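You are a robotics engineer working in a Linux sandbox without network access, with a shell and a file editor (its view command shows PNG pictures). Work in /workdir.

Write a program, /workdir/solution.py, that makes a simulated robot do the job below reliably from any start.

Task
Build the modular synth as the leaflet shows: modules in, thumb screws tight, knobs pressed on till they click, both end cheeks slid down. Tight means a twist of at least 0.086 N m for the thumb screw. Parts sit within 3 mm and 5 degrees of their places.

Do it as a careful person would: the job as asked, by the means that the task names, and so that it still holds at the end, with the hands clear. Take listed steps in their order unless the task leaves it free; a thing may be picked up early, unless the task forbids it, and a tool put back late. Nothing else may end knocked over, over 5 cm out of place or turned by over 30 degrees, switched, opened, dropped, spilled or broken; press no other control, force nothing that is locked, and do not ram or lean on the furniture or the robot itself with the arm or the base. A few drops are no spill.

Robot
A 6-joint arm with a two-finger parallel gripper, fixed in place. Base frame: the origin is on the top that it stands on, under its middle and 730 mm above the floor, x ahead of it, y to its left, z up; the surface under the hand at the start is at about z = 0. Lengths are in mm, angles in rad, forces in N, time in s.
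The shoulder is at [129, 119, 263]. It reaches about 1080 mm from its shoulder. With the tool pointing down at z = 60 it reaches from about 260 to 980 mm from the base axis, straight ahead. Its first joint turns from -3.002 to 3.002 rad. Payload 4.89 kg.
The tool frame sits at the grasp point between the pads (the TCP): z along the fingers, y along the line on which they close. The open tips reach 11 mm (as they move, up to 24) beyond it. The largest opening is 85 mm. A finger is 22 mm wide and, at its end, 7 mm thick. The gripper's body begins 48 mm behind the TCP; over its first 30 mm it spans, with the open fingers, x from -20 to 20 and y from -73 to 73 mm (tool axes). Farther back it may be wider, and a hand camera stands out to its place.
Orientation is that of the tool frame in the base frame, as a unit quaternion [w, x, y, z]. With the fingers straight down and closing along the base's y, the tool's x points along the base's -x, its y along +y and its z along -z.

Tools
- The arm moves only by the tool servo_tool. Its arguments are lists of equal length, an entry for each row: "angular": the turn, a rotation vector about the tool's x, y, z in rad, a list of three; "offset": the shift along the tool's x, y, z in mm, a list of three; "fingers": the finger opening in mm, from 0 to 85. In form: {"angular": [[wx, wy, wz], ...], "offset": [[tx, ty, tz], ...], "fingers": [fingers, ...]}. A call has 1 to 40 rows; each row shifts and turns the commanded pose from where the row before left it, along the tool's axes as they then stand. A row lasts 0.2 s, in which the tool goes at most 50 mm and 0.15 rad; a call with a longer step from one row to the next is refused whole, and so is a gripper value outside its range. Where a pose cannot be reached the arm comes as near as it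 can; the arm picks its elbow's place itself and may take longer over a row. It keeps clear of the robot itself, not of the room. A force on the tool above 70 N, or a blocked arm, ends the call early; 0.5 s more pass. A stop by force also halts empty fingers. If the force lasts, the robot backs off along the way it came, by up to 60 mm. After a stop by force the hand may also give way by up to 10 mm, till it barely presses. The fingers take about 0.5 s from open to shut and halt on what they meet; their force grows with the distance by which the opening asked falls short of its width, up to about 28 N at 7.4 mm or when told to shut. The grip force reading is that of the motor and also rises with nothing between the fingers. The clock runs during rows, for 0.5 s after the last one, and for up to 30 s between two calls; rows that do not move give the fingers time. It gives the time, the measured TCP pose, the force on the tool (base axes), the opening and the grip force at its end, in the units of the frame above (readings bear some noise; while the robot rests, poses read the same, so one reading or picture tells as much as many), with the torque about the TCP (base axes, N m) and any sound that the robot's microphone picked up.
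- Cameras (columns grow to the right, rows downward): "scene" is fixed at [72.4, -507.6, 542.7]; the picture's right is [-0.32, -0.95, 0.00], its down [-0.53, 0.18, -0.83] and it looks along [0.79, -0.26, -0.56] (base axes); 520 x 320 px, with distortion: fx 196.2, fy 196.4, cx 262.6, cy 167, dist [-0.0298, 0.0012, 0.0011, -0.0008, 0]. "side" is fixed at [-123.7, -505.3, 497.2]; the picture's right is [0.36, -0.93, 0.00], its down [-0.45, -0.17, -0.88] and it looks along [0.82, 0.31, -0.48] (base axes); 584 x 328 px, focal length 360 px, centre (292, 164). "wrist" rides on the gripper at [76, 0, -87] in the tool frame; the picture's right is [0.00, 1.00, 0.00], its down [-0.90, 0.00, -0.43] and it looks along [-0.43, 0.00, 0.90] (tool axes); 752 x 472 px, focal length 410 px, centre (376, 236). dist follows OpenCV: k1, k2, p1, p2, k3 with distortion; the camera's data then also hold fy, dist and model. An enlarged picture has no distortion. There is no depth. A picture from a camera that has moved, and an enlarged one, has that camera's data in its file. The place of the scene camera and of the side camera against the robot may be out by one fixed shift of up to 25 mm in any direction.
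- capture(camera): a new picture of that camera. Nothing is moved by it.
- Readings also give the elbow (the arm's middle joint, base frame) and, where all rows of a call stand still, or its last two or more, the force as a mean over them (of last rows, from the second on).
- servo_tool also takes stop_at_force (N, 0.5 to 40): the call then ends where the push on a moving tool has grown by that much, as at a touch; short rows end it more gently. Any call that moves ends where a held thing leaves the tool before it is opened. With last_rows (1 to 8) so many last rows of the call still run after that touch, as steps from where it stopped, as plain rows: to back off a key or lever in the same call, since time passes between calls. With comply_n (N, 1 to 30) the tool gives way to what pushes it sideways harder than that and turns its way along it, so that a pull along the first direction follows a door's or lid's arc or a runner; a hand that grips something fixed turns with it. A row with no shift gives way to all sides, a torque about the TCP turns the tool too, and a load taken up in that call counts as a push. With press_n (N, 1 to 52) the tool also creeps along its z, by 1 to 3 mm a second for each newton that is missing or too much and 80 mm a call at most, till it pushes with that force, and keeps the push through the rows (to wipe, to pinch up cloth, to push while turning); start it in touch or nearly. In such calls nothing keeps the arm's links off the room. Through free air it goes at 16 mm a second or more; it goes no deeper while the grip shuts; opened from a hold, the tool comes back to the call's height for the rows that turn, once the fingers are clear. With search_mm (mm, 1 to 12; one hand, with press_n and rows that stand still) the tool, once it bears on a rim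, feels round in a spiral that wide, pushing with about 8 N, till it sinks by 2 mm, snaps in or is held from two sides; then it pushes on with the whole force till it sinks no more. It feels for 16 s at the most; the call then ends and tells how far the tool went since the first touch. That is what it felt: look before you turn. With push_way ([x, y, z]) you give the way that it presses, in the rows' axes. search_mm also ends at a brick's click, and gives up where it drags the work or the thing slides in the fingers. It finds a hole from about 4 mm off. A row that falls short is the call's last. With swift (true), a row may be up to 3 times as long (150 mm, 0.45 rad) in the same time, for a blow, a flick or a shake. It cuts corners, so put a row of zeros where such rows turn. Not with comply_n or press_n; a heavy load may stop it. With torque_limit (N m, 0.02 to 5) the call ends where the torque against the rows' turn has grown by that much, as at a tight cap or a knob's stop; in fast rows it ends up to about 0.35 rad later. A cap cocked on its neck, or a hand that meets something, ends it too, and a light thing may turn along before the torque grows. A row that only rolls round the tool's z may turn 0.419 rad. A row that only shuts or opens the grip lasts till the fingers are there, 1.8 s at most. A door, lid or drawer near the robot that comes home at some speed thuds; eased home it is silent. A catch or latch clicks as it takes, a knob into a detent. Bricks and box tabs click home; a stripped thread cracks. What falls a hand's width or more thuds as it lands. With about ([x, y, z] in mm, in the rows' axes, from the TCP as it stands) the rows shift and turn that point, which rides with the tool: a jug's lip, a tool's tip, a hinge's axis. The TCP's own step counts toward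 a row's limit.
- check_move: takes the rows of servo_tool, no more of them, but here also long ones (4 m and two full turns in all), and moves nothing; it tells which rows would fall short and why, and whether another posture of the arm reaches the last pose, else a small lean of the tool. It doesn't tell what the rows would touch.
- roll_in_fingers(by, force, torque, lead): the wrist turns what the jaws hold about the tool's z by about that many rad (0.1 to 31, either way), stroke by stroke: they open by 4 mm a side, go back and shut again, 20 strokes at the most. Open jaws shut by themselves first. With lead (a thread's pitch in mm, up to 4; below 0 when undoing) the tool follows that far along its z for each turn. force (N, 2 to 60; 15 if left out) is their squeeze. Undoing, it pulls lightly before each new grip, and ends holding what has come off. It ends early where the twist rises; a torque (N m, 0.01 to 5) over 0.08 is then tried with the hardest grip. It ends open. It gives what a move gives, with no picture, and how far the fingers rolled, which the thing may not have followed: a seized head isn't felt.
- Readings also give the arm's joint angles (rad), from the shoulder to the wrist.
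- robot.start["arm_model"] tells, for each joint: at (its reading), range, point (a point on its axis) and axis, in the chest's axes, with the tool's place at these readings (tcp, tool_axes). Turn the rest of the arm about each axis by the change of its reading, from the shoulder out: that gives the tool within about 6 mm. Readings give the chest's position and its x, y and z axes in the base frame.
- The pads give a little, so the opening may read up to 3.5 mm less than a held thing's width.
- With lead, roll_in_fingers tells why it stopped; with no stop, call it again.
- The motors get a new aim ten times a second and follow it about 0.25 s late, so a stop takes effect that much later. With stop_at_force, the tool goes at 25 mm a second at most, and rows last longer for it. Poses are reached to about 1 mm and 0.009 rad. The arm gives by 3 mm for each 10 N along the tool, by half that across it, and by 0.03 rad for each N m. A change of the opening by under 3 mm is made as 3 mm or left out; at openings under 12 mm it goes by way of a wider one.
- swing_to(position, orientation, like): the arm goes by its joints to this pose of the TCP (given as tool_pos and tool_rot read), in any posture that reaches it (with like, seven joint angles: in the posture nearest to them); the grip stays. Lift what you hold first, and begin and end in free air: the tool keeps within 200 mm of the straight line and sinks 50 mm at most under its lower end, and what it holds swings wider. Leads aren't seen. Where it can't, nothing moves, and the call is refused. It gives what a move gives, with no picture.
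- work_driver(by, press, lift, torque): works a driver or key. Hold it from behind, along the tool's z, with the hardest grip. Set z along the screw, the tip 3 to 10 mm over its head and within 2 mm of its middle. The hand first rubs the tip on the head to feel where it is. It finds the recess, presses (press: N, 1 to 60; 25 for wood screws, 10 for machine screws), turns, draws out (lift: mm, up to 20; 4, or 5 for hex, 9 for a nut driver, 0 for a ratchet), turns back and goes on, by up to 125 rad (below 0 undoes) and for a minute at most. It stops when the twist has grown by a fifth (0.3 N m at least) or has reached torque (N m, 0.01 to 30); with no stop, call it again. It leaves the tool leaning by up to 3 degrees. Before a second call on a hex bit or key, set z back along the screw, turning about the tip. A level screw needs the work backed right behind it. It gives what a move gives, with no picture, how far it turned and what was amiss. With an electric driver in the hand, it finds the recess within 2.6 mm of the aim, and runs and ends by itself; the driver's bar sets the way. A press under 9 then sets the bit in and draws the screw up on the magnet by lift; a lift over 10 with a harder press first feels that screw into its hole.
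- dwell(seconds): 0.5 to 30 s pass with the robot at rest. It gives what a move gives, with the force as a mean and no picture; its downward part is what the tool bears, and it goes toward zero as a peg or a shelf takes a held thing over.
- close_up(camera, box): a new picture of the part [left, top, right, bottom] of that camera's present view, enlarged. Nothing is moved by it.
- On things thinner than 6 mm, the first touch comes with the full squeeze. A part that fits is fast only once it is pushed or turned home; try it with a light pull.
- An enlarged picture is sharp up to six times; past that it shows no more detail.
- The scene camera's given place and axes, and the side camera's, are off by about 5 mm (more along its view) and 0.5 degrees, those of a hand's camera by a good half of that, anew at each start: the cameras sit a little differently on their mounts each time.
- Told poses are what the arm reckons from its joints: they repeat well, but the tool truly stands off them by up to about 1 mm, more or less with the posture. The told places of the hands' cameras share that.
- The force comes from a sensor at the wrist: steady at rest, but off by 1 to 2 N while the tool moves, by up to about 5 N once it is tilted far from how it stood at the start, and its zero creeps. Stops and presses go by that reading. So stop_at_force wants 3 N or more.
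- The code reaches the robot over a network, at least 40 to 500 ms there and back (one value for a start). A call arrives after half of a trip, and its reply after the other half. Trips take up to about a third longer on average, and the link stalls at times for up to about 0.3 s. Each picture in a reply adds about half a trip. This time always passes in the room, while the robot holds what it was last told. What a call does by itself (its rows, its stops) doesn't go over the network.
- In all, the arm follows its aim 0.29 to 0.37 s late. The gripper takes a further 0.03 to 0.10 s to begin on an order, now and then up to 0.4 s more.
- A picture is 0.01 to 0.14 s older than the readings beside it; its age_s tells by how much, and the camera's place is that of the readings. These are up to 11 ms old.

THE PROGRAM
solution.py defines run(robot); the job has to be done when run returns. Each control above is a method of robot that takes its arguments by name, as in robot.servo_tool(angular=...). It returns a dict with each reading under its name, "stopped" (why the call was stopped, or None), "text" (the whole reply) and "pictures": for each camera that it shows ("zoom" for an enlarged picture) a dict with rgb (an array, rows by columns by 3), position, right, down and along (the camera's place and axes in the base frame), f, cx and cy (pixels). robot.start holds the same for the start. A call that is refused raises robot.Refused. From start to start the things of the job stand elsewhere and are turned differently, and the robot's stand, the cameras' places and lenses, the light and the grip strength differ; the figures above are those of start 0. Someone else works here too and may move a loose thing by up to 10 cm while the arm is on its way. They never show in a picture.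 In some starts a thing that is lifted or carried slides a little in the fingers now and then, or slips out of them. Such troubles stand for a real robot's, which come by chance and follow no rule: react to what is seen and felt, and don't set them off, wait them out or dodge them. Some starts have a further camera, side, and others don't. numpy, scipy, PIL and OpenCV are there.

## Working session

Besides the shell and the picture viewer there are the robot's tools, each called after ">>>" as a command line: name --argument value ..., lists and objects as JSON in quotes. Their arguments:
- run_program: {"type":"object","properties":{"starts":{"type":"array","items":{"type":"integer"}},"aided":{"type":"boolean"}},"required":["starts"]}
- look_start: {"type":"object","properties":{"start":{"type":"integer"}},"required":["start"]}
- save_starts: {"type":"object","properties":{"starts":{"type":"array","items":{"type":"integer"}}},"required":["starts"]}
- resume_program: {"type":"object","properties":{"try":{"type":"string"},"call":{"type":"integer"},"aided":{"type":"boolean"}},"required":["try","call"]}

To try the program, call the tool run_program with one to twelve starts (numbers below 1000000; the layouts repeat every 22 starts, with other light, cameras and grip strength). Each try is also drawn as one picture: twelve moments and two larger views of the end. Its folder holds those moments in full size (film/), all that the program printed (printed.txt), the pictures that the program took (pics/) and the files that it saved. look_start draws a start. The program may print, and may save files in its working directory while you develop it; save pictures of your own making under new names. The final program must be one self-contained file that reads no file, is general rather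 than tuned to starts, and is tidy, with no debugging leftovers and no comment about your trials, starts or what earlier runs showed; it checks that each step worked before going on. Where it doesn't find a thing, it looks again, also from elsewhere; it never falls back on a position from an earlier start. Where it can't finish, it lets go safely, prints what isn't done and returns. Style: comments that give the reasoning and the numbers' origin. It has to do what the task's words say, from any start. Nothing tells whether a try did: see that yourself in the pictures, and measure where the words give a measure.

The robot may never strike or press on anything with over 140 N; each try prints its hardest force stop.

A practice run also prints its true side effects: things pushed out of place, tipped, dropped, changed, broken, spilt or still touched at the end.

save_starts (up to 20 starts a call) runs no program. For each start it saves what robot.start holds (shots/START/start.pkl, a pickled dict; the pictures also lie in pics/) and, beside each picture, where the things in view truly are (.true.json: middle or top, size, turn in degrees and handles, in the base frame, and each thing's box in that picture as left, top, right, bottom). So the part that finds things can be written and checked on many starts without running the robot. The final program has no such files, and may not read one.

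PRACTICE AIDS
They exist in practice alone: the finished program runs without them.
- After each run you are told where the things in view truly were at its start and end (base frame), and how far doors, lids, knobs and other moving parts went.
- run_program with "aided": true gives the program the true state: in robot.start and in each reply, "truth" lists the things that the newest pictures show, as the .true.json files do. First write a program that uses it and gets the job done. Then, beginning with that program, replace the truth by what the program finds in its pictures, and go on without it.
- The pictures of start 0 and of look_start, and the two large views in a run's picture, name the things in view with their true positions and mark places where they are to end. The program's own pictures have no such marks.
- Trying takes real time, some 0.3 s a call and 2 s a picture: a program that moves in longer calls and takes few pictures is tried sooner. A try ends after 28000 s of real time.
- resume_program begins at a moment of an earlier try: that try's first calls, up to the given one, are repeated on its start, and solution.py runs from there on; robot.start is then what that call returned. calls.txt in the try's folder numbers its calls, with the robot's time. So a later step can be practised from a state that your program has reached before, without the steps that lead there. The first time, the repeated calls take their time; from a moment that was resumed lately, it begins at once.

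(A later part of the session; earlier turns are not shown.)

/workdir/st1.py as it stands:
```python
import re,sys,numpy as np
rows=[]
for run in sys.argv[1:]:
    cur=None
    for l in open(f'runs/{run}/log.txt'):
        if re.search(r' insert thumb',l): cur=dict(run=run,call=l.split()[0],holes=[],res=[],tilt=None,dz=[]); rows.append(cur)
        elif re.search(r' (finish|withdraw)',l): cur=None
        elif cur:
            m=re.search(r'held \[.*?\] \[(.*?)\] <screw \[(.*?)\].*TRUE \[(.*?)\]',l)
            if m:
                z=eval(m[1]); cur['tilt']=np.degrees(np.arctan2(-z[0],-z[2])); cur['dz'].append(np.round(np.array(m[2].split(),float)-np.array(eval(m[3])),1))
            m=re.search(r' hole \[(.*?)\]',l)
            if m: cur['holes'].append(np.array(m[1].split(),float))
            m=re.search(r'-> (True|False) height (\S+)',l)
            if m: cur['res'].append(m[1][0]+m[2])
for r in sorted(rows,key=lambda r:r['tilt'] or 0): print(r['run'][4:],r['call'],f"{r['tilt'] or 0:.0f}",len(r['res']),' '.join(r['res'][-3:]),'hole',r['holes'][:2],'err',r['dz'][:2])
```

>>> run_program --starts '[69,70,71,72,73,74,75,76,77,78,79,80]' --aided true

```text
start 69: the program ran to its end; ended at 1921 s after 644 calls; force stops 0; side effects: none; picture: runs/030_start69/film.png
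truly, at the start (base frame, mm): synth skiff middle [612.0, -115.0, 30.0], turned -105.0 degrees; oscillator module middle [466.0, -229.0, 24.0], turned 175.0 degrees; filter module middle [948.0, -327.0, 24.0], turned 178.0 degrees; envelope module middle [375.0, -258.0, 24.0], turned -179.0 degrees; amplifier module middle [792.0, -282.0, 24.0], turned -19.0 degrees; wooden end cheek middle [917.0, -531.0, 28.0], turned 175.0 degrees; wooden end cheek middle [427.0, -421.0, 28.0], turned -106.0 degrees; thumb screw middle [799.0, -385.0, 8.0], turned 126.0 degrees; thumb screw middle [799.0, -156.0, 8.0], turned 3.0 degrees; thumb screw middle [506.0, -345.0, 8.0], turned 43.0 degrees; thumb screw middle [336.0, -363.0, 8.0], turned -172.0 degrees; red knob middle [875.0, -332.0, 9.0], turned -51.0 degrees; red knob middle [523.0, -454.0, 9.0], turned -121.0 degrees; yellow knob middle [1014.0, -362.0, 9.0], turned 59.0 degrees; yellow knob middle [397.0, -351.0, 9.0], turned 17.0 degrees; blue knob middle [911.0, -419.0, 9.0], turned -90.0 degrees
truly, at the end (base frame, mm): synth skiff middle [612.0, -115.0, 30.0], turned -105.0 degrees; oscillator module middle [632.0, -41.0, 50.0], turned -105.0 degrees; filter module middle [618.0, -90.0, 50.0], turned -105.0 degrees; envelope module middle [606.0, -141.0, 50.0], turned -105.0 degrees; amplifier module middle [593.0, -190.0, 50.0], turned -105.0 degrees; wooden end cheek middle [583.0, -227.0, 35.0], turned -105.0 degrees; wooden end cheek middle [642.0, -4.0, 35.0], turned 75.0 degrees; thumb screw middle [689.0, -56.0, 56.0], turned 155.0 degrees; thumb screw middle [662.0, -155.0, 56.0], turned -111.0 degrees; thumb screw middle [676.0, -105.0, 56.0], turned 174.0 degrees; thumb screw middle [649.0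, -205.0, 56.0], turned -28.0 degrees; red knob middle [608.0, -34.0, 66.0], turned -40.0 degrees; red knob middle [656.0, -48.0, 66.0], turned -76.0 degrees; yellow knob middle [642.0, -97.0, 66.0], turned 76.0 degrees; yellow knob middle [594.0, -84.0, 66.0], turned 65.0 degrees; blue knob middle [630.0, -147.0, 66.0], turned -75.0 degrees
thumb screw of the envelope: the fingers closed to 0 mm on the screw, not 16
thumb screw of the envelope: the thumb screw of the envelope does not go in
The synth is built.
calls 644 pics 187 t 1921 real 3046 cpu 124 from 02:41

start 70: the program ran to its end; ended at 1904 s after 512 calls; force stops 0; side effects: none; picture: runs/030_start70/film.png
truly, at the start (base frame, mm): synth skiff middle [640.0, -249.0, 30.0], turned 179.0 degrees; oscillator module middle [441.0, -241.0, 24.0], turned 179.0 degrees; filter module middle [920.0, -62.0, 24.0], turned -141.0 degrees; envelope module middle [325.0, -208.0, 24.0], turned -179.0 degrees; amplifier module middle [844.0, -212.0, 24.0], turned -176.0 degrees; wooden end cheek middle [798.0, -371.0, 28.0], turned -102.0 degrees; wooden end cheek middle [388.0, -413.0, 28.0], turned -91.0 degrees; thumb screw middle [837.0, -308.0, 8.0], turned -102.0 degrees; thumb screw middle [856.0, -503.0, 8.0], turned 51.0 degrees; thumb screw middle [547.0, -89.0, 8.0], turned -30.0 degrees; thumb screw middle [306.0, -109.0, 8.0], turned -59.0 degrees; red knob middle [591.0, -124.0, 9.0], turned -157.0 degrees; red knob middle [436.0, -367.0, 9.0], turned 139.0 degrees; yellow knob middle [924.0, -459.0, 9.0], turned 97.0 degrees; yellow knob middle [478.0, -365.0, 9.0], turned 34.0 degrees; blue knob middle [1014.0, -339.0, 9.0], turned -94.0 degrees
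truly, at the end (base frame, mm): synth skiff middle [639.0, -250.0, 30.0], turned 178.0 degrees; oscillator module middle [716.0, -252.0, 50.0], turned 178.0 degrees; filter module middle [665.0, -251.0, 50.0], turned 178.0 degrees; envelope module middle [613.0, -250.0, 50.0], turned 178.0 degrees; amplifier module middle [562.0, -248.0, 50.0], turned 178.0 degrees; wooden end cheek middle [754.0, -254.0, 35.0], turned -2.0 degrees; wooden end cheek middle [524.0, -246.0, 35.0], turned 178.0 degrees; thumb screw middle [611.0, -308.0, 56.0], turned -118.0 degrees; thumb screw middle [560.0, -306.0, 56.0], turned -65.0 degrees; thumb screw middle [714.0, -311.0, 56.0], turned -119.0 degrees; thumb screw middle [663.0, -310.0, 56.0], turned -107.0 degrees; red knob middle [717.0, -227.0, 66.0], turned 153.0 degrees; red knob middle [715.0, -277.0, 66.0], turned 168.0 degrees; yellow knob middle [664.0, -276.0, 66.0], turned 35.0 degrees; yellow knob middle [666.0, -226.0, 66.0], turned -59.0 degrees; blue knob middle [612.0, -275.0, 66.0], turned 172.0 degrees
right cheek: the cheek left the fingers
The synth is built.
calls 512 pics 158 t 1904 real 2893 cpu 90 from 02:41

start 71: the program ran to its end; ended at 1798 s after 492 calls; force stops 0; side effects: none; picture: runs/030_start71/film.png
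truly, at the start (base frame, mm): synth skiff middle [636.0, -117.0, 30.0], turned 28.0 degrees; oscillator module middle [419.0, -180.0, 24.0], turned 170.0 degrees; filter module middle [970.0, -105.0, 24.0], turned -6.0 degrees; envelope module middle [327.0, -189.0, 24.0], turned -176.0 degrees; amplifier module middle [843.0, -193.0, 24.0], turned -178.0 degrees; wooden end cheek middle [891.0, -368.0, 28.0], turned 56.0 degrees; wooden end cheek middle [345.0, -393.0, 28.0], turned -87.0 degrees; thumb screw middle [783.0, -400.0, 8.0], turned 17.0 degrees; thumb screw middle [459.0, -332.0, 8.0], turned -49.0 degrees; thumb screw middle [503.0, -293.0, 8.0], turned 134.0 degrees; red knob middle [777.0, -302.0, 9.0], turned 24.0 degrees; red knob middle [222.0, -366.0, 9.0], turned 178.0 degrees; yellow knob middle [839.0, -289.0, 9.0], turned 123.0 degrees; yellow knob middle [258.0, -316.0, 9.0], turned 9.0 degrees; blue knob middle [886.0, -95.0, 9.0], turned -133.0 degrees; blue knob middle [347.0, -283.0, 9.0], turned -97.0 degrees
truly, at the end (base frame, mm): synth skiff middle [634.0, -114.0, 30.0], turned 28.0 degrees; oscillator module middle [566.0, -151.0, 50.0], turned 28.0 degrees; filter module middle [612.0, -126.0, 50.0], turned 28.0 degrees; envelope module middle [656.0, -102.0, 50.0], turned 28.0 degrees; amplifier module middle [702.0, -78.0, 50.0], turned 29.0 degrees; wooden end cheek middle [533.0, -169.0, 35.0], turned -152.0 degrees; wooden end cheek middle [736.0, -59.0, 35.0], turned 28.0 degrees; thumb screw middle [583.0, -74.0, 56.0], turned 91.0 degrees; thumb screw middle [674.0, -25.0, 56.0], turned 91.0 degrees; thumb screw middle [629.0, -50.0, 56.0], turned 102.0 degrees; thumb screw middle [538.0, -99.0, 56.0], turned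 119.0 degrees; red knob middle [555.0, -129.0, 66.0], turned -1.0 degrees; red knob middle [578.0, -173.0, 66.0], turned -34.0 degrees; yellow knob middle [600.0, -104.0, 66.0], turned 107.0 degrees; yellow knob middle [624.0, -148.0, 66.0], turned -37.0 degrees; blue knob middle [644.0, -80.0, 66.0], turned -179.0 degrees
The synth is built.
calls 492 pics 147 t 1798 real 2770 cpu 83 from 02:41

start 72: the program ran to its end; ended at 1895 s after 548 calls; force stops 0; side effects: none; picture: runs/030_start72/film.png
truly, at the start (base frame, mm): synth skiff middle [540.0, -285.0, 30.0], turned -179.0 degrees; oscillator module middle [361.0, -251.0, 24.0], turned 169.0 degrees; filter module middle [933.0, -334.0, 24.0], turned 8.0 degrees; envelope module middle [260.0, -276.0, 24.0], turned 164.0 degrees; amplifier module middle [769.0, -280.0, 24.0], turned 100.0 degrees; wooden end cheek middle [802.0, -448.0, 28.0], turned -90.0 degrees; wooden end cheek middle [335.0, -438.0, 28.0], turned -90.0 degrees; thumb screw middle [804.0, -366.0, 8.0], turned -128.0 degrees; thumb screw middle [760.0, -410.0, 8.0], turned -98.0 degrees; thumb screw middle [357.0, -500.0, 8.0], turned -92.0 degrees; thumb screw middle [423.0, -548.0, 8.0], turned -102.0 degrees; red knob middle [790.0, -209.0, 9.0], turned -52.0 degrees; red knob middle [179.0, -438.0, 9.0], turned 140.0 degrees; yellow knob middle [787.0, -49.0, 9.0], turned -72.0 degrees; yellow knob middle [546.0, -139.0, 9.0], turned 124.0 degrees; blue knob middle [861.0, -368.0, 9.0], turned 133.0 degrees
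truly, at the end (base frame, mm): synth skiff middle [540.0, -285.0, 30.0], turned -179.0 degrees; oscillator module middle [617.0, -284.0, 50.0], turned -179.0 degrees; filter module middle [566.0, -285.0, 50.0], turned -180.0 degrees; envelope module middle [514.0, -285.0, 50.0], turned -179.0 degrees; amplifier module middle [463.0, -285.0, 50.0], turned -179.0 degrees; wooden end cheek middle [656.0, -284.0, 35.0], turned 0.0 degrees; wooden end cheek middle [424.0, -286.0, 35.0], turned -179.0 degrees; thumb screw middle [566.0, -344.0, 56.0], turned -136.0 degrees; thumb screw middle [463.0, -345.0, 56.0], turned -140.0 degrees; thumb screw middle [515.0, -345.0, 56.0], turned -92.0 degrees; thumb screw middle [617.0, -343.0, 56.0], turned -136.0 degrees; red knob middle [617.0, -309.0, 66.0], turned -110.0 degrees; red knob middle [617.0, -259.0, 66.0], turned 35.0 degrees; yellow knob middle [566.0, -310.0, 66.0], turned -149.0 degrees; yellow knob middle [566.0, -260.0, 66.0], turned 64.0 degrees; blue knob middle [514.0, -310.0, 66.0], turned 74.0 degrees
oscillator module: the fingers closed to 0 mm on the oscillator, not 12
The synth is built.
calls 548 pics 163 t 1895 real 2744 cpu 116 from 02:42

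start 73: the program ran to its end; ended at 2004 s after 558 calls; force stops 0; side effects: none; picture: runs/030_start73/film.png
truly, at the start (base frame, mm): synth skiff middle [675.0, -262.0, 30.0], turned -180.0 degrees; oscillator module middle [455.0, -195.0, 24.0], turned 163.0 degrees; filter module middle [958.0, -147.0, 24.0], turned -172.0 degrees; envelope module middle [365.0, -27.0, 24.0], turned -154.0 degrees; amplifier module middle [791.0, -80.0, 24.0], turned 171.0 degrees; wooden end cheek middle [927.0, -370.0, 28.0], turned -82.0 degrees; wooden end cheek middle [464.0, -374.0, 28.0], turned 121.0 degrees; thumb screw middle [859.0, -291.0, 8.0], turned 27.0 degrees; thumb screw middle [354.0, -250.0, 8.0], turned 12.0 degrees; thumb screw middle [578.0, -89.0, 8.0], turned -153.0 degrees; red knob middle [1010.0, -443.0, 9.0], turned 152.0 degrees; red knob middle [338.0, -186.0, 9.0], turned 102.0 degrees; yellow knob middle [827.0, -187.0, 9.0], turned -120.0 degrees; yellow knob middle [428.0, -301.0, 9.0], turned -104.0 degrees; blue knob middle [870.0, -164.0, 9.0], turned 128.0 degrees; blue knob middle [279.0, -373.0, 9.0], turned -102.0 degrees
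truly, at the end (base frame, mm): synth skiff middle [675.0, -263.0, 30.0], turned 180.0 degrees; oscillator module middle [752.0, -263.0, 50.0], turned 179.0 degrees; filter module middle [701.0, -263.0, 50.0], turned 180.0 degrees; envelope module middle [650.0, -263.0, 50.0], turned 179.0 degrees; amplifier module middle [598.0, -263.0, 50.0], turned 180.0 degrees; wooden end cheek middle [790.0, -264.0, 35.0], turned 0.0 degrees; wooden end cheek middle [559.0, -262.0, 35.0], turned 179.0 degrees; thumb screw middle [597.0, -321.0, 56.0], turned 143.0 degrees; thumb screw middle [649.0, -322.0, 56.0], turned -165.0 degrees; thumb screw middle [751.0, -322.0, 56.0], turned -90.0 degrees; thumb screw middle [700.0, -322.0, 56.0], turned 119.0 degrees; red knob middle [753.0, -238.0, 66.0], turned -66.0 degrees; red knob middle [752.0, -288.0, 66.0], turned 41.0 degrees; yellow knob middle [701.0, -238.0, 66.0], turned 180.0 degrees; yellow knob middle [701.0, -288.0, 66.0], turned -135.0 degrees; blue knob middle [649.0, -288.0, 66.0], turned 53.0 degrees
thumb screw of the envelope: the fingers closed to 0 mm on the screw, not 16
The synth is built.
calls 558 pics 164 t 2004 real 2933 cpu 106 from 02:42

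start 74: the program ran to its end; ended at 2152 s after 624 calls; force stops 0; side effects: none; picture: runs/030_start74/film.png
truly, at the start (base frame, mm): synth skiff middle [610.0, -283.0, 30.0], turned 180.0 degrees; oscillator module middle [416.0, -171.0, 24.0], turned 1.0 degrees; filter module middle [961.0, -211.0, 24.0], turned -3.0 degrees; envelope module middle [313.0, -246.0, 24.0], turned -161.0 degrees; amplifier module middle [580.0, -116.0, 24.0], turned 91.0 degrees; wooden end cheek middle [818.0, -445.0, 28.0], turned -89.0 degrees; wooden end cheek middle [354.0, -401.0, 28.0], turned -117.0 degrees; thumb screw middle [808.0, -331.0, 8.0], turned 19.0 degrees; thumb screw middle [831.0, -134.0, 8.0], turned 0.0 degrees; thumb screw middle [493.0, -174.0, 8.0], turned 90.0 degrees; thumb screw middle [441.0, -334.0, 8.0], turned 86.0 degrees; red knob middle [1002.0, -441.0, 9.0], turned 89.0 degrees; red knob middle [404.0, -305.0, 9.0], turned 108.0 degrees; yellow knob middle [770.0, -397.0, 9.0], turned -165.0 degrees; yellow knob middle [251.0, -462.0, 9.0], turned 170.0 degrees; blue knob middle [904.0, -305.0, 9.0], turned -44.0 degrees
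truly, at the end (base frame, mm): synth skiff middle [610.0, -284.0, 30.0], turned 180.0 degrees; oscillator module middle [688.0, -284.0, 50.0], turned 180.0 degrees; filter module middle [636.0, -284.0, 50.0], turned 180.0 degrees; envelope module middle [585.0, -284.0, 50.0], turned 180.0 degrees; amplifier module middle [533.0, -284.0, 50.0], turned 180.0 degrees; wooden end cheek middle [726.0, -284.0, 35.0], turned 0.0 degrees; wooden end cheek middle [495.0, -283.0, 35.0], turned 180.0 degrees; thumb screw middle [635.0, -343.0, 56.0], turned -83.0 degrees; thumb screw middle [533.0, -342.0, 56.0], turned 58.0 degrees; thumb screw middle [687.0, -343.0, 56.0], turned -114.0 degrees; thumb screw middle [584.0, -343.0, 56.0], turned -103.0 degrees; red knob middle [688.0, -259.0, 66.0], turned 27.0 degrees; red knob middle [688.0, -309.0, 66.0], turned 78.0 degrees; yellow knob middle [636.0, -259.0, 66.0], turned 165.0 degrees; yellow knob middle [636.0, -309.0, 66.0], turned 97.0 degrees; blue knob middle [585.0, -309.0, 66.0], turned -105.0 degrees
envelope module: the envelope left the fingers
thumb screw of the oscillator: the screw left the fingers
thumb screw of the envelope: the fingers closed to 18 mm on the screw, not 24
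front white knob: no white knob was found that the hand can get at
right cheek: the cheek left the fingers
The synth is built.
calls 624 pics 207 t 2152 real 3058 cpu 163 from 02:42

start 75: the program ran to its end; ended at 1688 s after 498 calls; force stops 0; side effects: none; picture: runs/030_start75/film.png
truly, at the start (base frame, mm): synth skiff middle [586.0, -146.0, 30.0], turned -102.0 degrees; oscillator module middle [354.0, -139.0, 24.0], turned -154.0 degrees; filter module middle [852.0, -159.0, 24.0], turned -7.0 degrees; envelope module middle [238.0, -182.0, 24.0], turned 2.0 degrees; amplifier module middle [776.0, -215.0, 24.0], turned -180.0 degrees; wooden end cheek middle [830.0, -324.0, 28.0], turned -82.0 degrees; wooden end cheek middle [359.0, -356.0, 28.0], turned -95.0 degrees; thumb screw middle [705.0, -255.0, 8.0], turned 94.0 degrees; thumb screw middle [565.0, -311.0, 8.0], turned 42.0 degrees; thumb screw middle [535.0, -368.0, 20.0], turned 0.0 degrees; thumb screw middle [315.0, -239.0, 8.0], turned -107.0 degrees; red knob middle [926.0, -390.0, 9.0], turned 167.0 degrees; red knob middle [296.0, -292.0, 9.0], turned -61.0 degrees; yellow knob middle [886.0, -385.0, 9.0], turned -126.0 degrees; yellow knob middle [242.0, -448.0, 9.0], turned -127.0 degrees; blue knob middle [930.0, -240.0, 9.0], turned -42.0 degrees
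truly, at the end (base frame, mm): synth skiff middle [587.0, -145.0, 30.0], turned -101.0 degrees; oscillator module middle [602.0, -69.0, 50.0], turned -101.0 degrees; filter module middle [592.0, -120.0, 50.0], turned -101.0 degrees; envelope module middle [583.0, -171.0, 50.0], turned -101.0 degrees; amplifier module middle [573.0, -221.0, 50.0], turned -101.0 degrees; wooden end cheek middle [608.0, -31.0, 35.0], turned 79.0 degrees; wooden end cheek middle [566.0, -259.0, 35.0], turned -101.0 degrees; thumb screw middle [640.0, -181.0, 56.0], turned -86.0 degrees; thumb screw middle [631.0, -232.0, 56.0], turned -97.0 degrees; thumb screw middle [659.0, -80.0, 56.0], turned 0.0 degrees; thumb screw middle [650.0, -131.0, 56.0], turned 153.0 degrees; red knob middle [626.0, -74.0, 66.0], turned -169.0 degrees; red knob middle [577.0, -64.0, 66.0], turned -12.0 degrees; yellow knob middle [568.0, -115.0, 66.0], turned -109.0 degrees; yellow knob middle [617.0, -125.0, 66.0], turned 88.0 degrees; blue knob middle [607.0, -176.0, 66.0], turned -22.0 degrees
The synth is built.
calls 498 pics 148 t 1688 real 2521 cpu 84 from 02:42

start 76: the program ran to its end; ended at 2094 s after 664 calls; force stops 0; side effects: none; picture: runs/030_start76/film.png
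truly, at the start (base frame, mm): synth skiff middle [710.0, -233.0, 30.0], turned 180.0 degrees; oscillator module middle [546.0, -50.0, 24.0], turned 8.0 degrees; filter module middle [1042.0, -115.0, 24.0], turned -72.0 degrees; envelope module middle [451.0, -143.0, 24.0], turned -179.0 degrees; amplifier module middle [1040.0, -260.0, 24.0], turned -69.0 degrees; wooden end cheek middle [910.0, -244.0, 28.0], turned 19.0 degrees; wooden end cheek middle [544.0, -349.0, 28.0], turned -93.0 degrees; thumb screw middle [759.0, -119.0, 8.0], turned -93.0 degrees; thumb screw middle [754.0, -382.0, 20.0], turned 0.0 degrees; thumb screw middle [543.0, -398.0, 8.0], turned -180.0 degrees; thumb screw middle [444.0, -388.0, 8.0], turned 76.0 degrees; red knob middle [828.0, -17.0, 9.0], turned 96.0 degrees; red knob middle [457.0, -475.0, 9.0], turned -19.0 degrees; yellow knob middle [1015.0, -374.0, 9.0], turned -112.0 degrees; yellow knob middle [523.0, -162.0, 9.0], turned -26.0 degrees; blue knob middle [893.0, -9.0, 9.0], turned 52.0 degrees
truly, at the end (base frame, mm): synth skiff middle [709.0, -234.0, 30.0], turned 179.0 degrees; oscillator module middle [786.0, -235.0, 50.0], turned 179.0 degrees; filter module middle [734.0, -233.0, 50.0], turned 179.0 degrees; envelope module middle [684.0, -233.0, 50.0], turned 179.0 degrees; amplifier module middle [632.0, -233.0, 50.0], turned 179.0 degrees; wooden end cheek middle [824.0, -235.0, 35.0], turned -1.0 degrees; wooden end cheek middle [594.0, -233.0, 35.0], turned 179.0 degrees; thumb screw middle [683.0, -292.0, 56.0], turned -66.0 degrees; thumb screw middle [785.0, -293.0, 56.0], turned -11.0 degrees; thumb screw middle [734.0, -293.0, 56.0], turned -97.0 degrees; thumb screw middle [631.0, -292.0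, 56.0], turned -51.0 degrees; red knob middle [786.0, -260.0, 66.0], turned 25.0 degrees; red knob middle [787.0, -210.0, 66.0], turned -51.0 degrees; yellow knob middle [734.0, -258.0, 66.0], turned 170.0 degrees; yellow knob middle [735.0, -208.0, 66.0], turned -83.0 degrees; blue knob middle [684.0, -208.0, 66.0], turned -26.0 degrees
thumb screw of the filter: the screw left the fingers
thumb screw of the filter: the screw left the fingers
thumb screw of the filter: the screw left the fingers
thumb screw of the amplifier: the fingers closed to 0 mm on the screw, not 16
right cheek: the cheek left the fingers
The synth is built.
calls 664 pics 212 t 2094 real 3093 cpu 180 from 02:42

start 77: the program ran to its end; ended at 1749 s after 529 calls; force stops 0; side effects: none; picture: runs/030_start77/film.png
truly, at the start (base frame, mm): synth skiff middle [619.0, -252.0, 30.0], turned 178.0 degrees; oscillator module middle [401.0, -143.0, 24.0], turned -10.0 degrees; filter module middle [914.0, -229.0, 24.0], turned 3.0 degrees; envelope module middle [307.0, -204.0, 24.0], turned -179.0 degrees; amplifier module middle [828.0, -242.0, 24.0], turned 2.0 degrees; wooden end cheek middle [869.0, -378.0, 28.0], turned -136.0 degrees; wooden end cheek middle [333.0, -411.0, 28.0], turned 0.0 degrees; thumb screw middle [767.0, -409.0, 8.0], turned -2.0 degrees; thumb screw middle [391.0, -310.0, 8.0], turned 80.0 degrees; thumb screw middle [504.0, -57.0, 8.0], turned -177.0 degrees; red knob middle [805.0, -124.0, 9.0], turned 175.0 degrees; red knob middle [231.0, -400.0, 9.0], turned 123.0 degrees; yellow knob middle [655.0, -134.0, 9.0], turned 77.0 degrees; yellow knob middle [398.0, -375.0, 9.0], turned 14.0 degrees; blue knob middle [920.0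, -475.0, 9.0], turned 144.0 degrees; blue knob middle [305.0, -312.0, 9.0], turned 169.0 degrees
truly, at the end (base frame, mm): synth skiff middle [618.0, -253.0, 30.0], turned 177.0 degrees; oscillator module middle [695.0, -258.0, 50.0], turned 177.0 degrees; filter module middle [644.0, -255.0, 50.0], turned 177.0 degrees; envelope module middle [592.0, -252.0, 50.0], turned 177.0 degrees; amplifier module middle [541.0, -249.0, 50.0], turned 177.0 degrees; wooden end cheek middle [733.0, -260.0, 35.0], turned -3.0 degrees; wooden end cheek middle [502.0, -247.0, 35.0], turned 177.0 degrees; thumb screw middle [537.0, -308.0, 56.0], turned -89.0 degrees; thumb screw middle [589.0, -311.0, 56.0], turned -87.0 degrees; thumb screw middle [640.0, -314.0, 56.0], turned -108.0 degrees; thumb screw middle [691.0, -316.0, 56.0], turned 121.0 degrees; red knob middle [693.0, -283.0, 66.0], turned 98.0 degrees; red knob middle [696.0, -233.0, 66.0], turned 60.0 degrees; yellow knob middle [645.0, -230.0, 66.0], turned 44.0 degrees; yellow knob middle [642.0, -280.0, 66.0], turned -50.0 degrees; blue knob middle [591.0, -277.0, 66.0], turned 112.0 degrees
amplifier module: the fingers closed to 0 mm on the amplifier, not 12
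The synth is built.
calls 529 pics 161 t 1749 real 2656 cpu 103 from 02:42

start 78: the program ran to its end; ended at 2144 s after 611 calls; force stops 0; side effects: none; picture: runs/030_start78/film.png
truly, at the start (base frame, mm): synth skiff middle [569.0, -246.0, 30.0], turned -177.0 degrees; oscillator module middle [424.0, -37.0, 24.0], turned -48.0 degrees; filter module middle [903.0, -78.0, 24.0], turned 121.0 degrees; envelope module middle [253.0, -216.0, 24.0], turned 176.0 degrees; amplifier module middle [795.0, -273.0, 24.0], turned -170.0 degrees; wooden end cheek middle [875.0, -377.0, 28.0], turned -84.0 degrees; wooden end cheek middle [328.0, -349.0, 28.0], turned -53.0 degrees; thumb screw middle [784.0, -168.0, 8.0], turned -34.0 degrees; thumb screw middle [722.0, -378.0, 8.0], turned -168.0 degrees; thumb screw middle [567.0, -122.0, 8.0], turned 126.0 degrees; thumb screw middle [397.0, -268.0, 8.0], turned 92.0 degrees; red knob middle [899.0, -218.0, 9.0], turned 60.0 degrees; red knob middle [201.0, -398.0, 9.0], turned -124.0 degrees; yellow knob middle [904.0, -313.0, 9.0], turned 120.0 degrees; yellow knob middle [433.0, -373.0, 9.0], turned -1.0 degrees; blue knob middle [903.0, -453.0, 9.0], turned 61.0 degrees
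truly, at the end (base frame, mm): synth skiff middle [568.0, -247.0, 30.0], turned -179.0 degrees; oscillator module middle [645.0, -245.0, 50.0], turned -178.0 degrees; filter module middle [594.0, -246.0, 50.0], turned -179.0 degrees; envelope module middle [542.0, -247.0, 50.0], turned -179.0 degrees; amplifier module middle [491.0, -248.0, 50.0], turned -179.0 degrees; wooden end cheek middle [683.0, -244.0, 35.0], turned 1.0 degrees; wooden end cheek middle [453.0, -250.0, 35.0], turned -179.0 degrees; thumb screw middle [595.0, -305.0, 56.0], turned -114.0 degrees; thumb screw middle [492.0, -307.0, 56.0], turned -134.0 degrees; thumb screw middle [646.0, -304.0, 56.0], turned -103.0 degrees; thumb screw middle [544.0, -306.0, 56.0], turned -117.0 degrees; red knob middle [646.0, -270.0, 66.0], turned 2.0 degrees; red knob middle [644.0, -220.0, 66.0], turned -26.0 degrees; yellow knob middle [594.0, -271.0, 66.0], turned 92.0 degrees; yellow knob middle [593.0, -221.0, 66.0], turned -61.0 degrees; blue knob middle [543.0, -272.0, 66.0], turned 17.0 degrees
thumb screw of the filter: the screw left the fingers
thumb screw of the amplifier: the screw left the fingers
front red knob: the fingers closed to 0 mm on the red knob, not 19
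front white knob: no white knob was found that the hand can get at
The synth is built.
calls 611 pics 197 t 2144 real 3125 cpu 151 from 02:42

start 79: the program ran to its end; ended at 1739 s after 529 calls; force stops 0; side effects: none; picture: runs/030_start79/film.png
truly, at the start (base frame, mm): synth skiff middle [677.0, -169.0, 30.0], turned 89.0 degrees; oscillator module middle [472.0, -282.0, 24.0], turned -177.0 degrees; filter module middle [989.0, -110.0, 24.0], turned -30.0 degrees; envelope module middle [314.0, -391.0, 24.0], turned -7.0 degrees; amplifier module middle [821.0, -117.0, 24.0], turned 148.0 degrees; wooden end cheek middle [938.0, -420.0, 28.0], turned -30.0 degrees; wooden end cheek middle [443.0, -379.0, 28.0], turned -95.0 degrees; thumb screw middle [853.0, -376.0, 8.0], turned -144.0 degrees; thumb screw middle [701.0, -421.0, 8.0], turned -12.0 degrees; thumb screw middle [567.0, -224.0, 8.0], turned -125.0 degrees; thumb screw middle [434.0, -181.0, 8.0], turned 178.0 degrees; red knob middle [1040.0, -252.0, 9.0], turned 71.0 degrees; red knob middle [537.0, -266.0, 9.0], turned 14.0 degrees; yellow knob middle [897.0, -255.0, 9.0], turned 13.0 degrees; yellow knob middle [531.0, -139.0, 9.0], turned 125.0 degrees; blue knob middle [789.0, -307.0, 9.0], turned -42.0 degrees
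truly, at the end (base frame, mm): synth skiff middle [673.0, -168.0, 30.0], turned 89.0 degrees; oscillator module middle [671.0, -245.0, 50.0], turned 88.0 degrees; filter module middle [673.0, -194.0, 50.0], turned 88.0 degrees; envelope module middle [674.0, -142.0, 50.0], turned 88.0 degrees; amplifier module middle [676.0, -91.0, 50.0], turned 88.0 degrees; wooden end cheek middle [670.0, -283.0, 35.0], turned -91.0 degrees; wooden end cheek middle [676.0, -53.0, 35.0], turned 89.0 degrees; thumb screw middle [612.0, -243.0, 56.0], turned 160.0 degrees; thumb screw middle [616.0, -89.0, 56.0], turned 176.0 degrees; thumb screw middle [615.0, -140.0, 56.0], turned 153.0 degrees; thumb screw middle [613.0, -192.0, 56.0], turned 147.0 degrees; red knob middle [646.0, -245.0, 66.0], turned -97.0 degrees; red knob middle [696.0, -246.0, 66.0], turned 59.0 degrees; yellow knob middle [648.0, -193.0, 66.0], turned 41.0 degrees; yellow knob middle [698.0, -195.0, 66.0], turned 168.0 degrees; blue knob middle [649.0, -141.0, 66.0], turned -12.0 degrees
front yellow knob: the fingers closed to 0 mm on the yellow knob, not 19
The synth is built.
calls 529 pics 161 t 1739 real 2749 cpu 98 from 02:41

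start 80: the program ran to its end; ended at 1889 s after 575 calls; force stops 0; side effects: none; picture: runs/030_start80/film.png
truly, at the start (base frame, mm): synth skiff middle [483.0, -209.0, 30.0], turned 93.0 degrees; oscillator module middle [356.0, -246.0, 24.0], turned -2.0 degrees; filter module middle [901.0, -282.0, 24.0], turned 84.0 degrees; envelope module middle [260.0, -285.0, 24.0], turned 177.0 degrees; amplifier module middle [684.0, -149.0, 24.0], turned -40.0 degrees; wooden end cheek middle [749.0, -431.0, 28.0], turned -107.0 degrees; wooden end cheek middle [323.0, -435.0, 28.0], turned -87.0 degrees; thumb screw middle [734.0, -297.0, 8.0], turned 14.0 degrees; thumb screw middle [855.0, -413.0, 8.0], turned 1.0 degrees; thumb screw middle [426.0, -384.0, 8.0], turned 16.0 degrees; thumb screw middle [382.0, -393.0, 8.0], turned 87.0 degrees; red knob middle [929.0, -522.0, 9.0], turned -169.0 degrees; red knob middle [243.0, -387.0, 9.0], turned -168.0 degrees; yellow knob middle [784.0, -367.0, 9.0], turned 36.0 degrees; yellow knob middle [419.0, -461.0, 9.0], turned 10.0 degrees; blue knob middle [917.0, -188.0, 9.0], turned 27.0 degrees
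truly, at the end (base frame, mm): synth skiff middle [478.0, -208.0, 30.0], turned 92.0 degrees; oscillator module middle [480.0, -285.0, 50.0], turned 92.0 degrees; filter module middle [479.0, -234.0, 50.0], turned 92.0 degrees; envelope module middle [478.0, -182.0, 50.0], turned 91.0 degrees; amplifier module middle [476.0, -130.0, 50.0], turned 92.0 degrees; wooden end cheek middle [482.0, -323.0, 35.0], turned -88.0 degrees; wooden end cheek middle [475.0, -93.0, 35.0], turned 92.0 degrees; thumb screw middle [418.0, -184.0, 56.0], turned 15.0 degrees; thumb screw middle [421.0, -287.0, 56.0], turned 68.0 degrees; thumb screw middle [417.0, -132.0, 56.0], turned 135.0 degrees; thumb screw middle [420.0, -235.0, 56.0], turned 81.0 degrees; red knob middle [455.0, -286.0, 66.0], turned 36.0 degrees; red knob middle [505.0, -285.0, 66.0], turned 59.0 degrees; yellow knob middle [454.0, -235.0, 66.0], turned 100.0 degrees; yellow knob middle [504.0, -233.0, 66.0], turned 71.0 degrees; blue knob middle [453.0, -183.0, 66.0], turned 43.0 degrees
The synth is built.
calls 575 pics 161 t 1889 real 2919 cpu 90 from 02:42
```

```bash
cd /workdir && for r in runs/030_start*; do echo "== $r"; grep '!!!\|ODD' $r/log.txt | cut -c1-150; done; ./py st1.py runs/030_start* 2>&1 | tail -30
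```

```text
== runs/030_start69
 198 p61     727      !!! Lost the fingers closed to 0 mm on the screw, not 16
 300 p86     894    !!! Trouble the thumb screw of the envelope does not go in
 303 p87     901    ODD thumb screw [324.0, -184.0, 355.0] -90.0 49
 305 p88     903    ODD thumb screw [504.0, -182.0, 354.0] -90.0 49
 307 p89     905    ODD thumb screw [684.0, -182.0, 354.0] -90.0 49
 309 p90     907    ODD thumb screw [894.0, -167.0, 306.0] -83.0 32
 311 p91     910    ODD thumb screw [836.0, -302.0, 288.0] -159.0 38
 313 p92     913    ODD thumb screw [674.0, -453.0, 353.0] -90.0 49
 315 p93     915    ODD thumb screw [494.0, -453.0, 355.0] -90.0 49
 317 p94     917    ODD thumb screw [314.0, -452.0, 355.0] -90.0 49
 319 p95     920    ODD thumb screw [379.0, -206.0, 361.0] 170.0 44
== runs/030_start70
 466 p139   1790     !!! Lost the cheek left the fingers
== runs/030_start71
== runs/030_start72
  39 p17      90      !!! Lost the fingers closed to 0 mm on the oscillator, not 12
== runs/030_start73
 188 p58     808      !!! Lost the fingers closed to 0 mm on the screw, not 16
== runs/030_start74
  74 p29     185     !!! Lost the envelope left the fingers
 139 p53     350      !!! Lost the screw left the fingers
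 142 p54     358    ODD thumb screw [387.0, -285.0, 6.0] 35.0 65
 238 p81     904       !!! Lost the fingers closed to 18 mm on the screw, not 24
 504 p161   1865    !!! Lost no white knob was found that the hand can get at
 578 p188   2045     !!! Lost the cheek left the fingers
== runs/030_start75
== runs/030_start76
 147 p49     472    !!! Lost the screw left the fingers
 150 p50     480    ODD thumb screw [643.0, -35.0, 12.0] 150.0 180
 176 p61     550      !!! Lost the screw left the fingers
 213 p74     650     !!! Lost the screw left the fingers
 324 p105   1237     ODD thumb screw [595.0, -39.0, 12.0] 24.0 180
 330 p106   1255       !!! Lost the fingers closed to 0 mm on the screw, not 16
 333 p107   1262    ODD thumb screw [577.0, -116.0, 12.0] 26.0 180
 618 p193   2001     !!! Lost the cheek left the fingers
== runs/030_start77
  93 p35     204      !!! Lost the fingers closed to 0 mm on the amplifier, not 12
== runs/030_start78
 149 p50     522    !!! Lost the screw left the fingers
 152 p51     530    ODD thumb screw [726.0, -438.0, 10.0] 5.0 104
 256 p80    1120      !!! Lost the screw left the fingers
 259 p81    1127    ODD thumb screw [777.0, -304.0, 12.0] -153.0 180
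 346 p107   1505      !!! Lost the fingers closed to 0 mm on the red knob, not 19
 521 p164   1922    !!! Lost no white knob was found that the hand can get at
== runs/030_start79
 330 p97    1314      !!! Lost the fingers closed to 0 mm on the yellow knob, not 19
== runs/030_start80
 274 p76    1042     ODD thumb screw [300.0, -239.0, 12.0] -77.0 180
 285 p78    1077     ODD thumb screw [782.0, -248.0, 12.0] -178.0 180
 296 p80    1113     ODD thumb screw [781.0, -249.0, 12.0] 120.0 180
Traceback (most recent call last):
  File "/workdir/st1.py", line 5, in <module>
    for l in open(f'runs/{run}/log.txt'):
             ~~~~^^^^^^^^^^^^^^^^^^^^^^^
FileNotFoundError: [Errno 2] No such file or directory: 'runs/runs/030_start69/log.txt'
```

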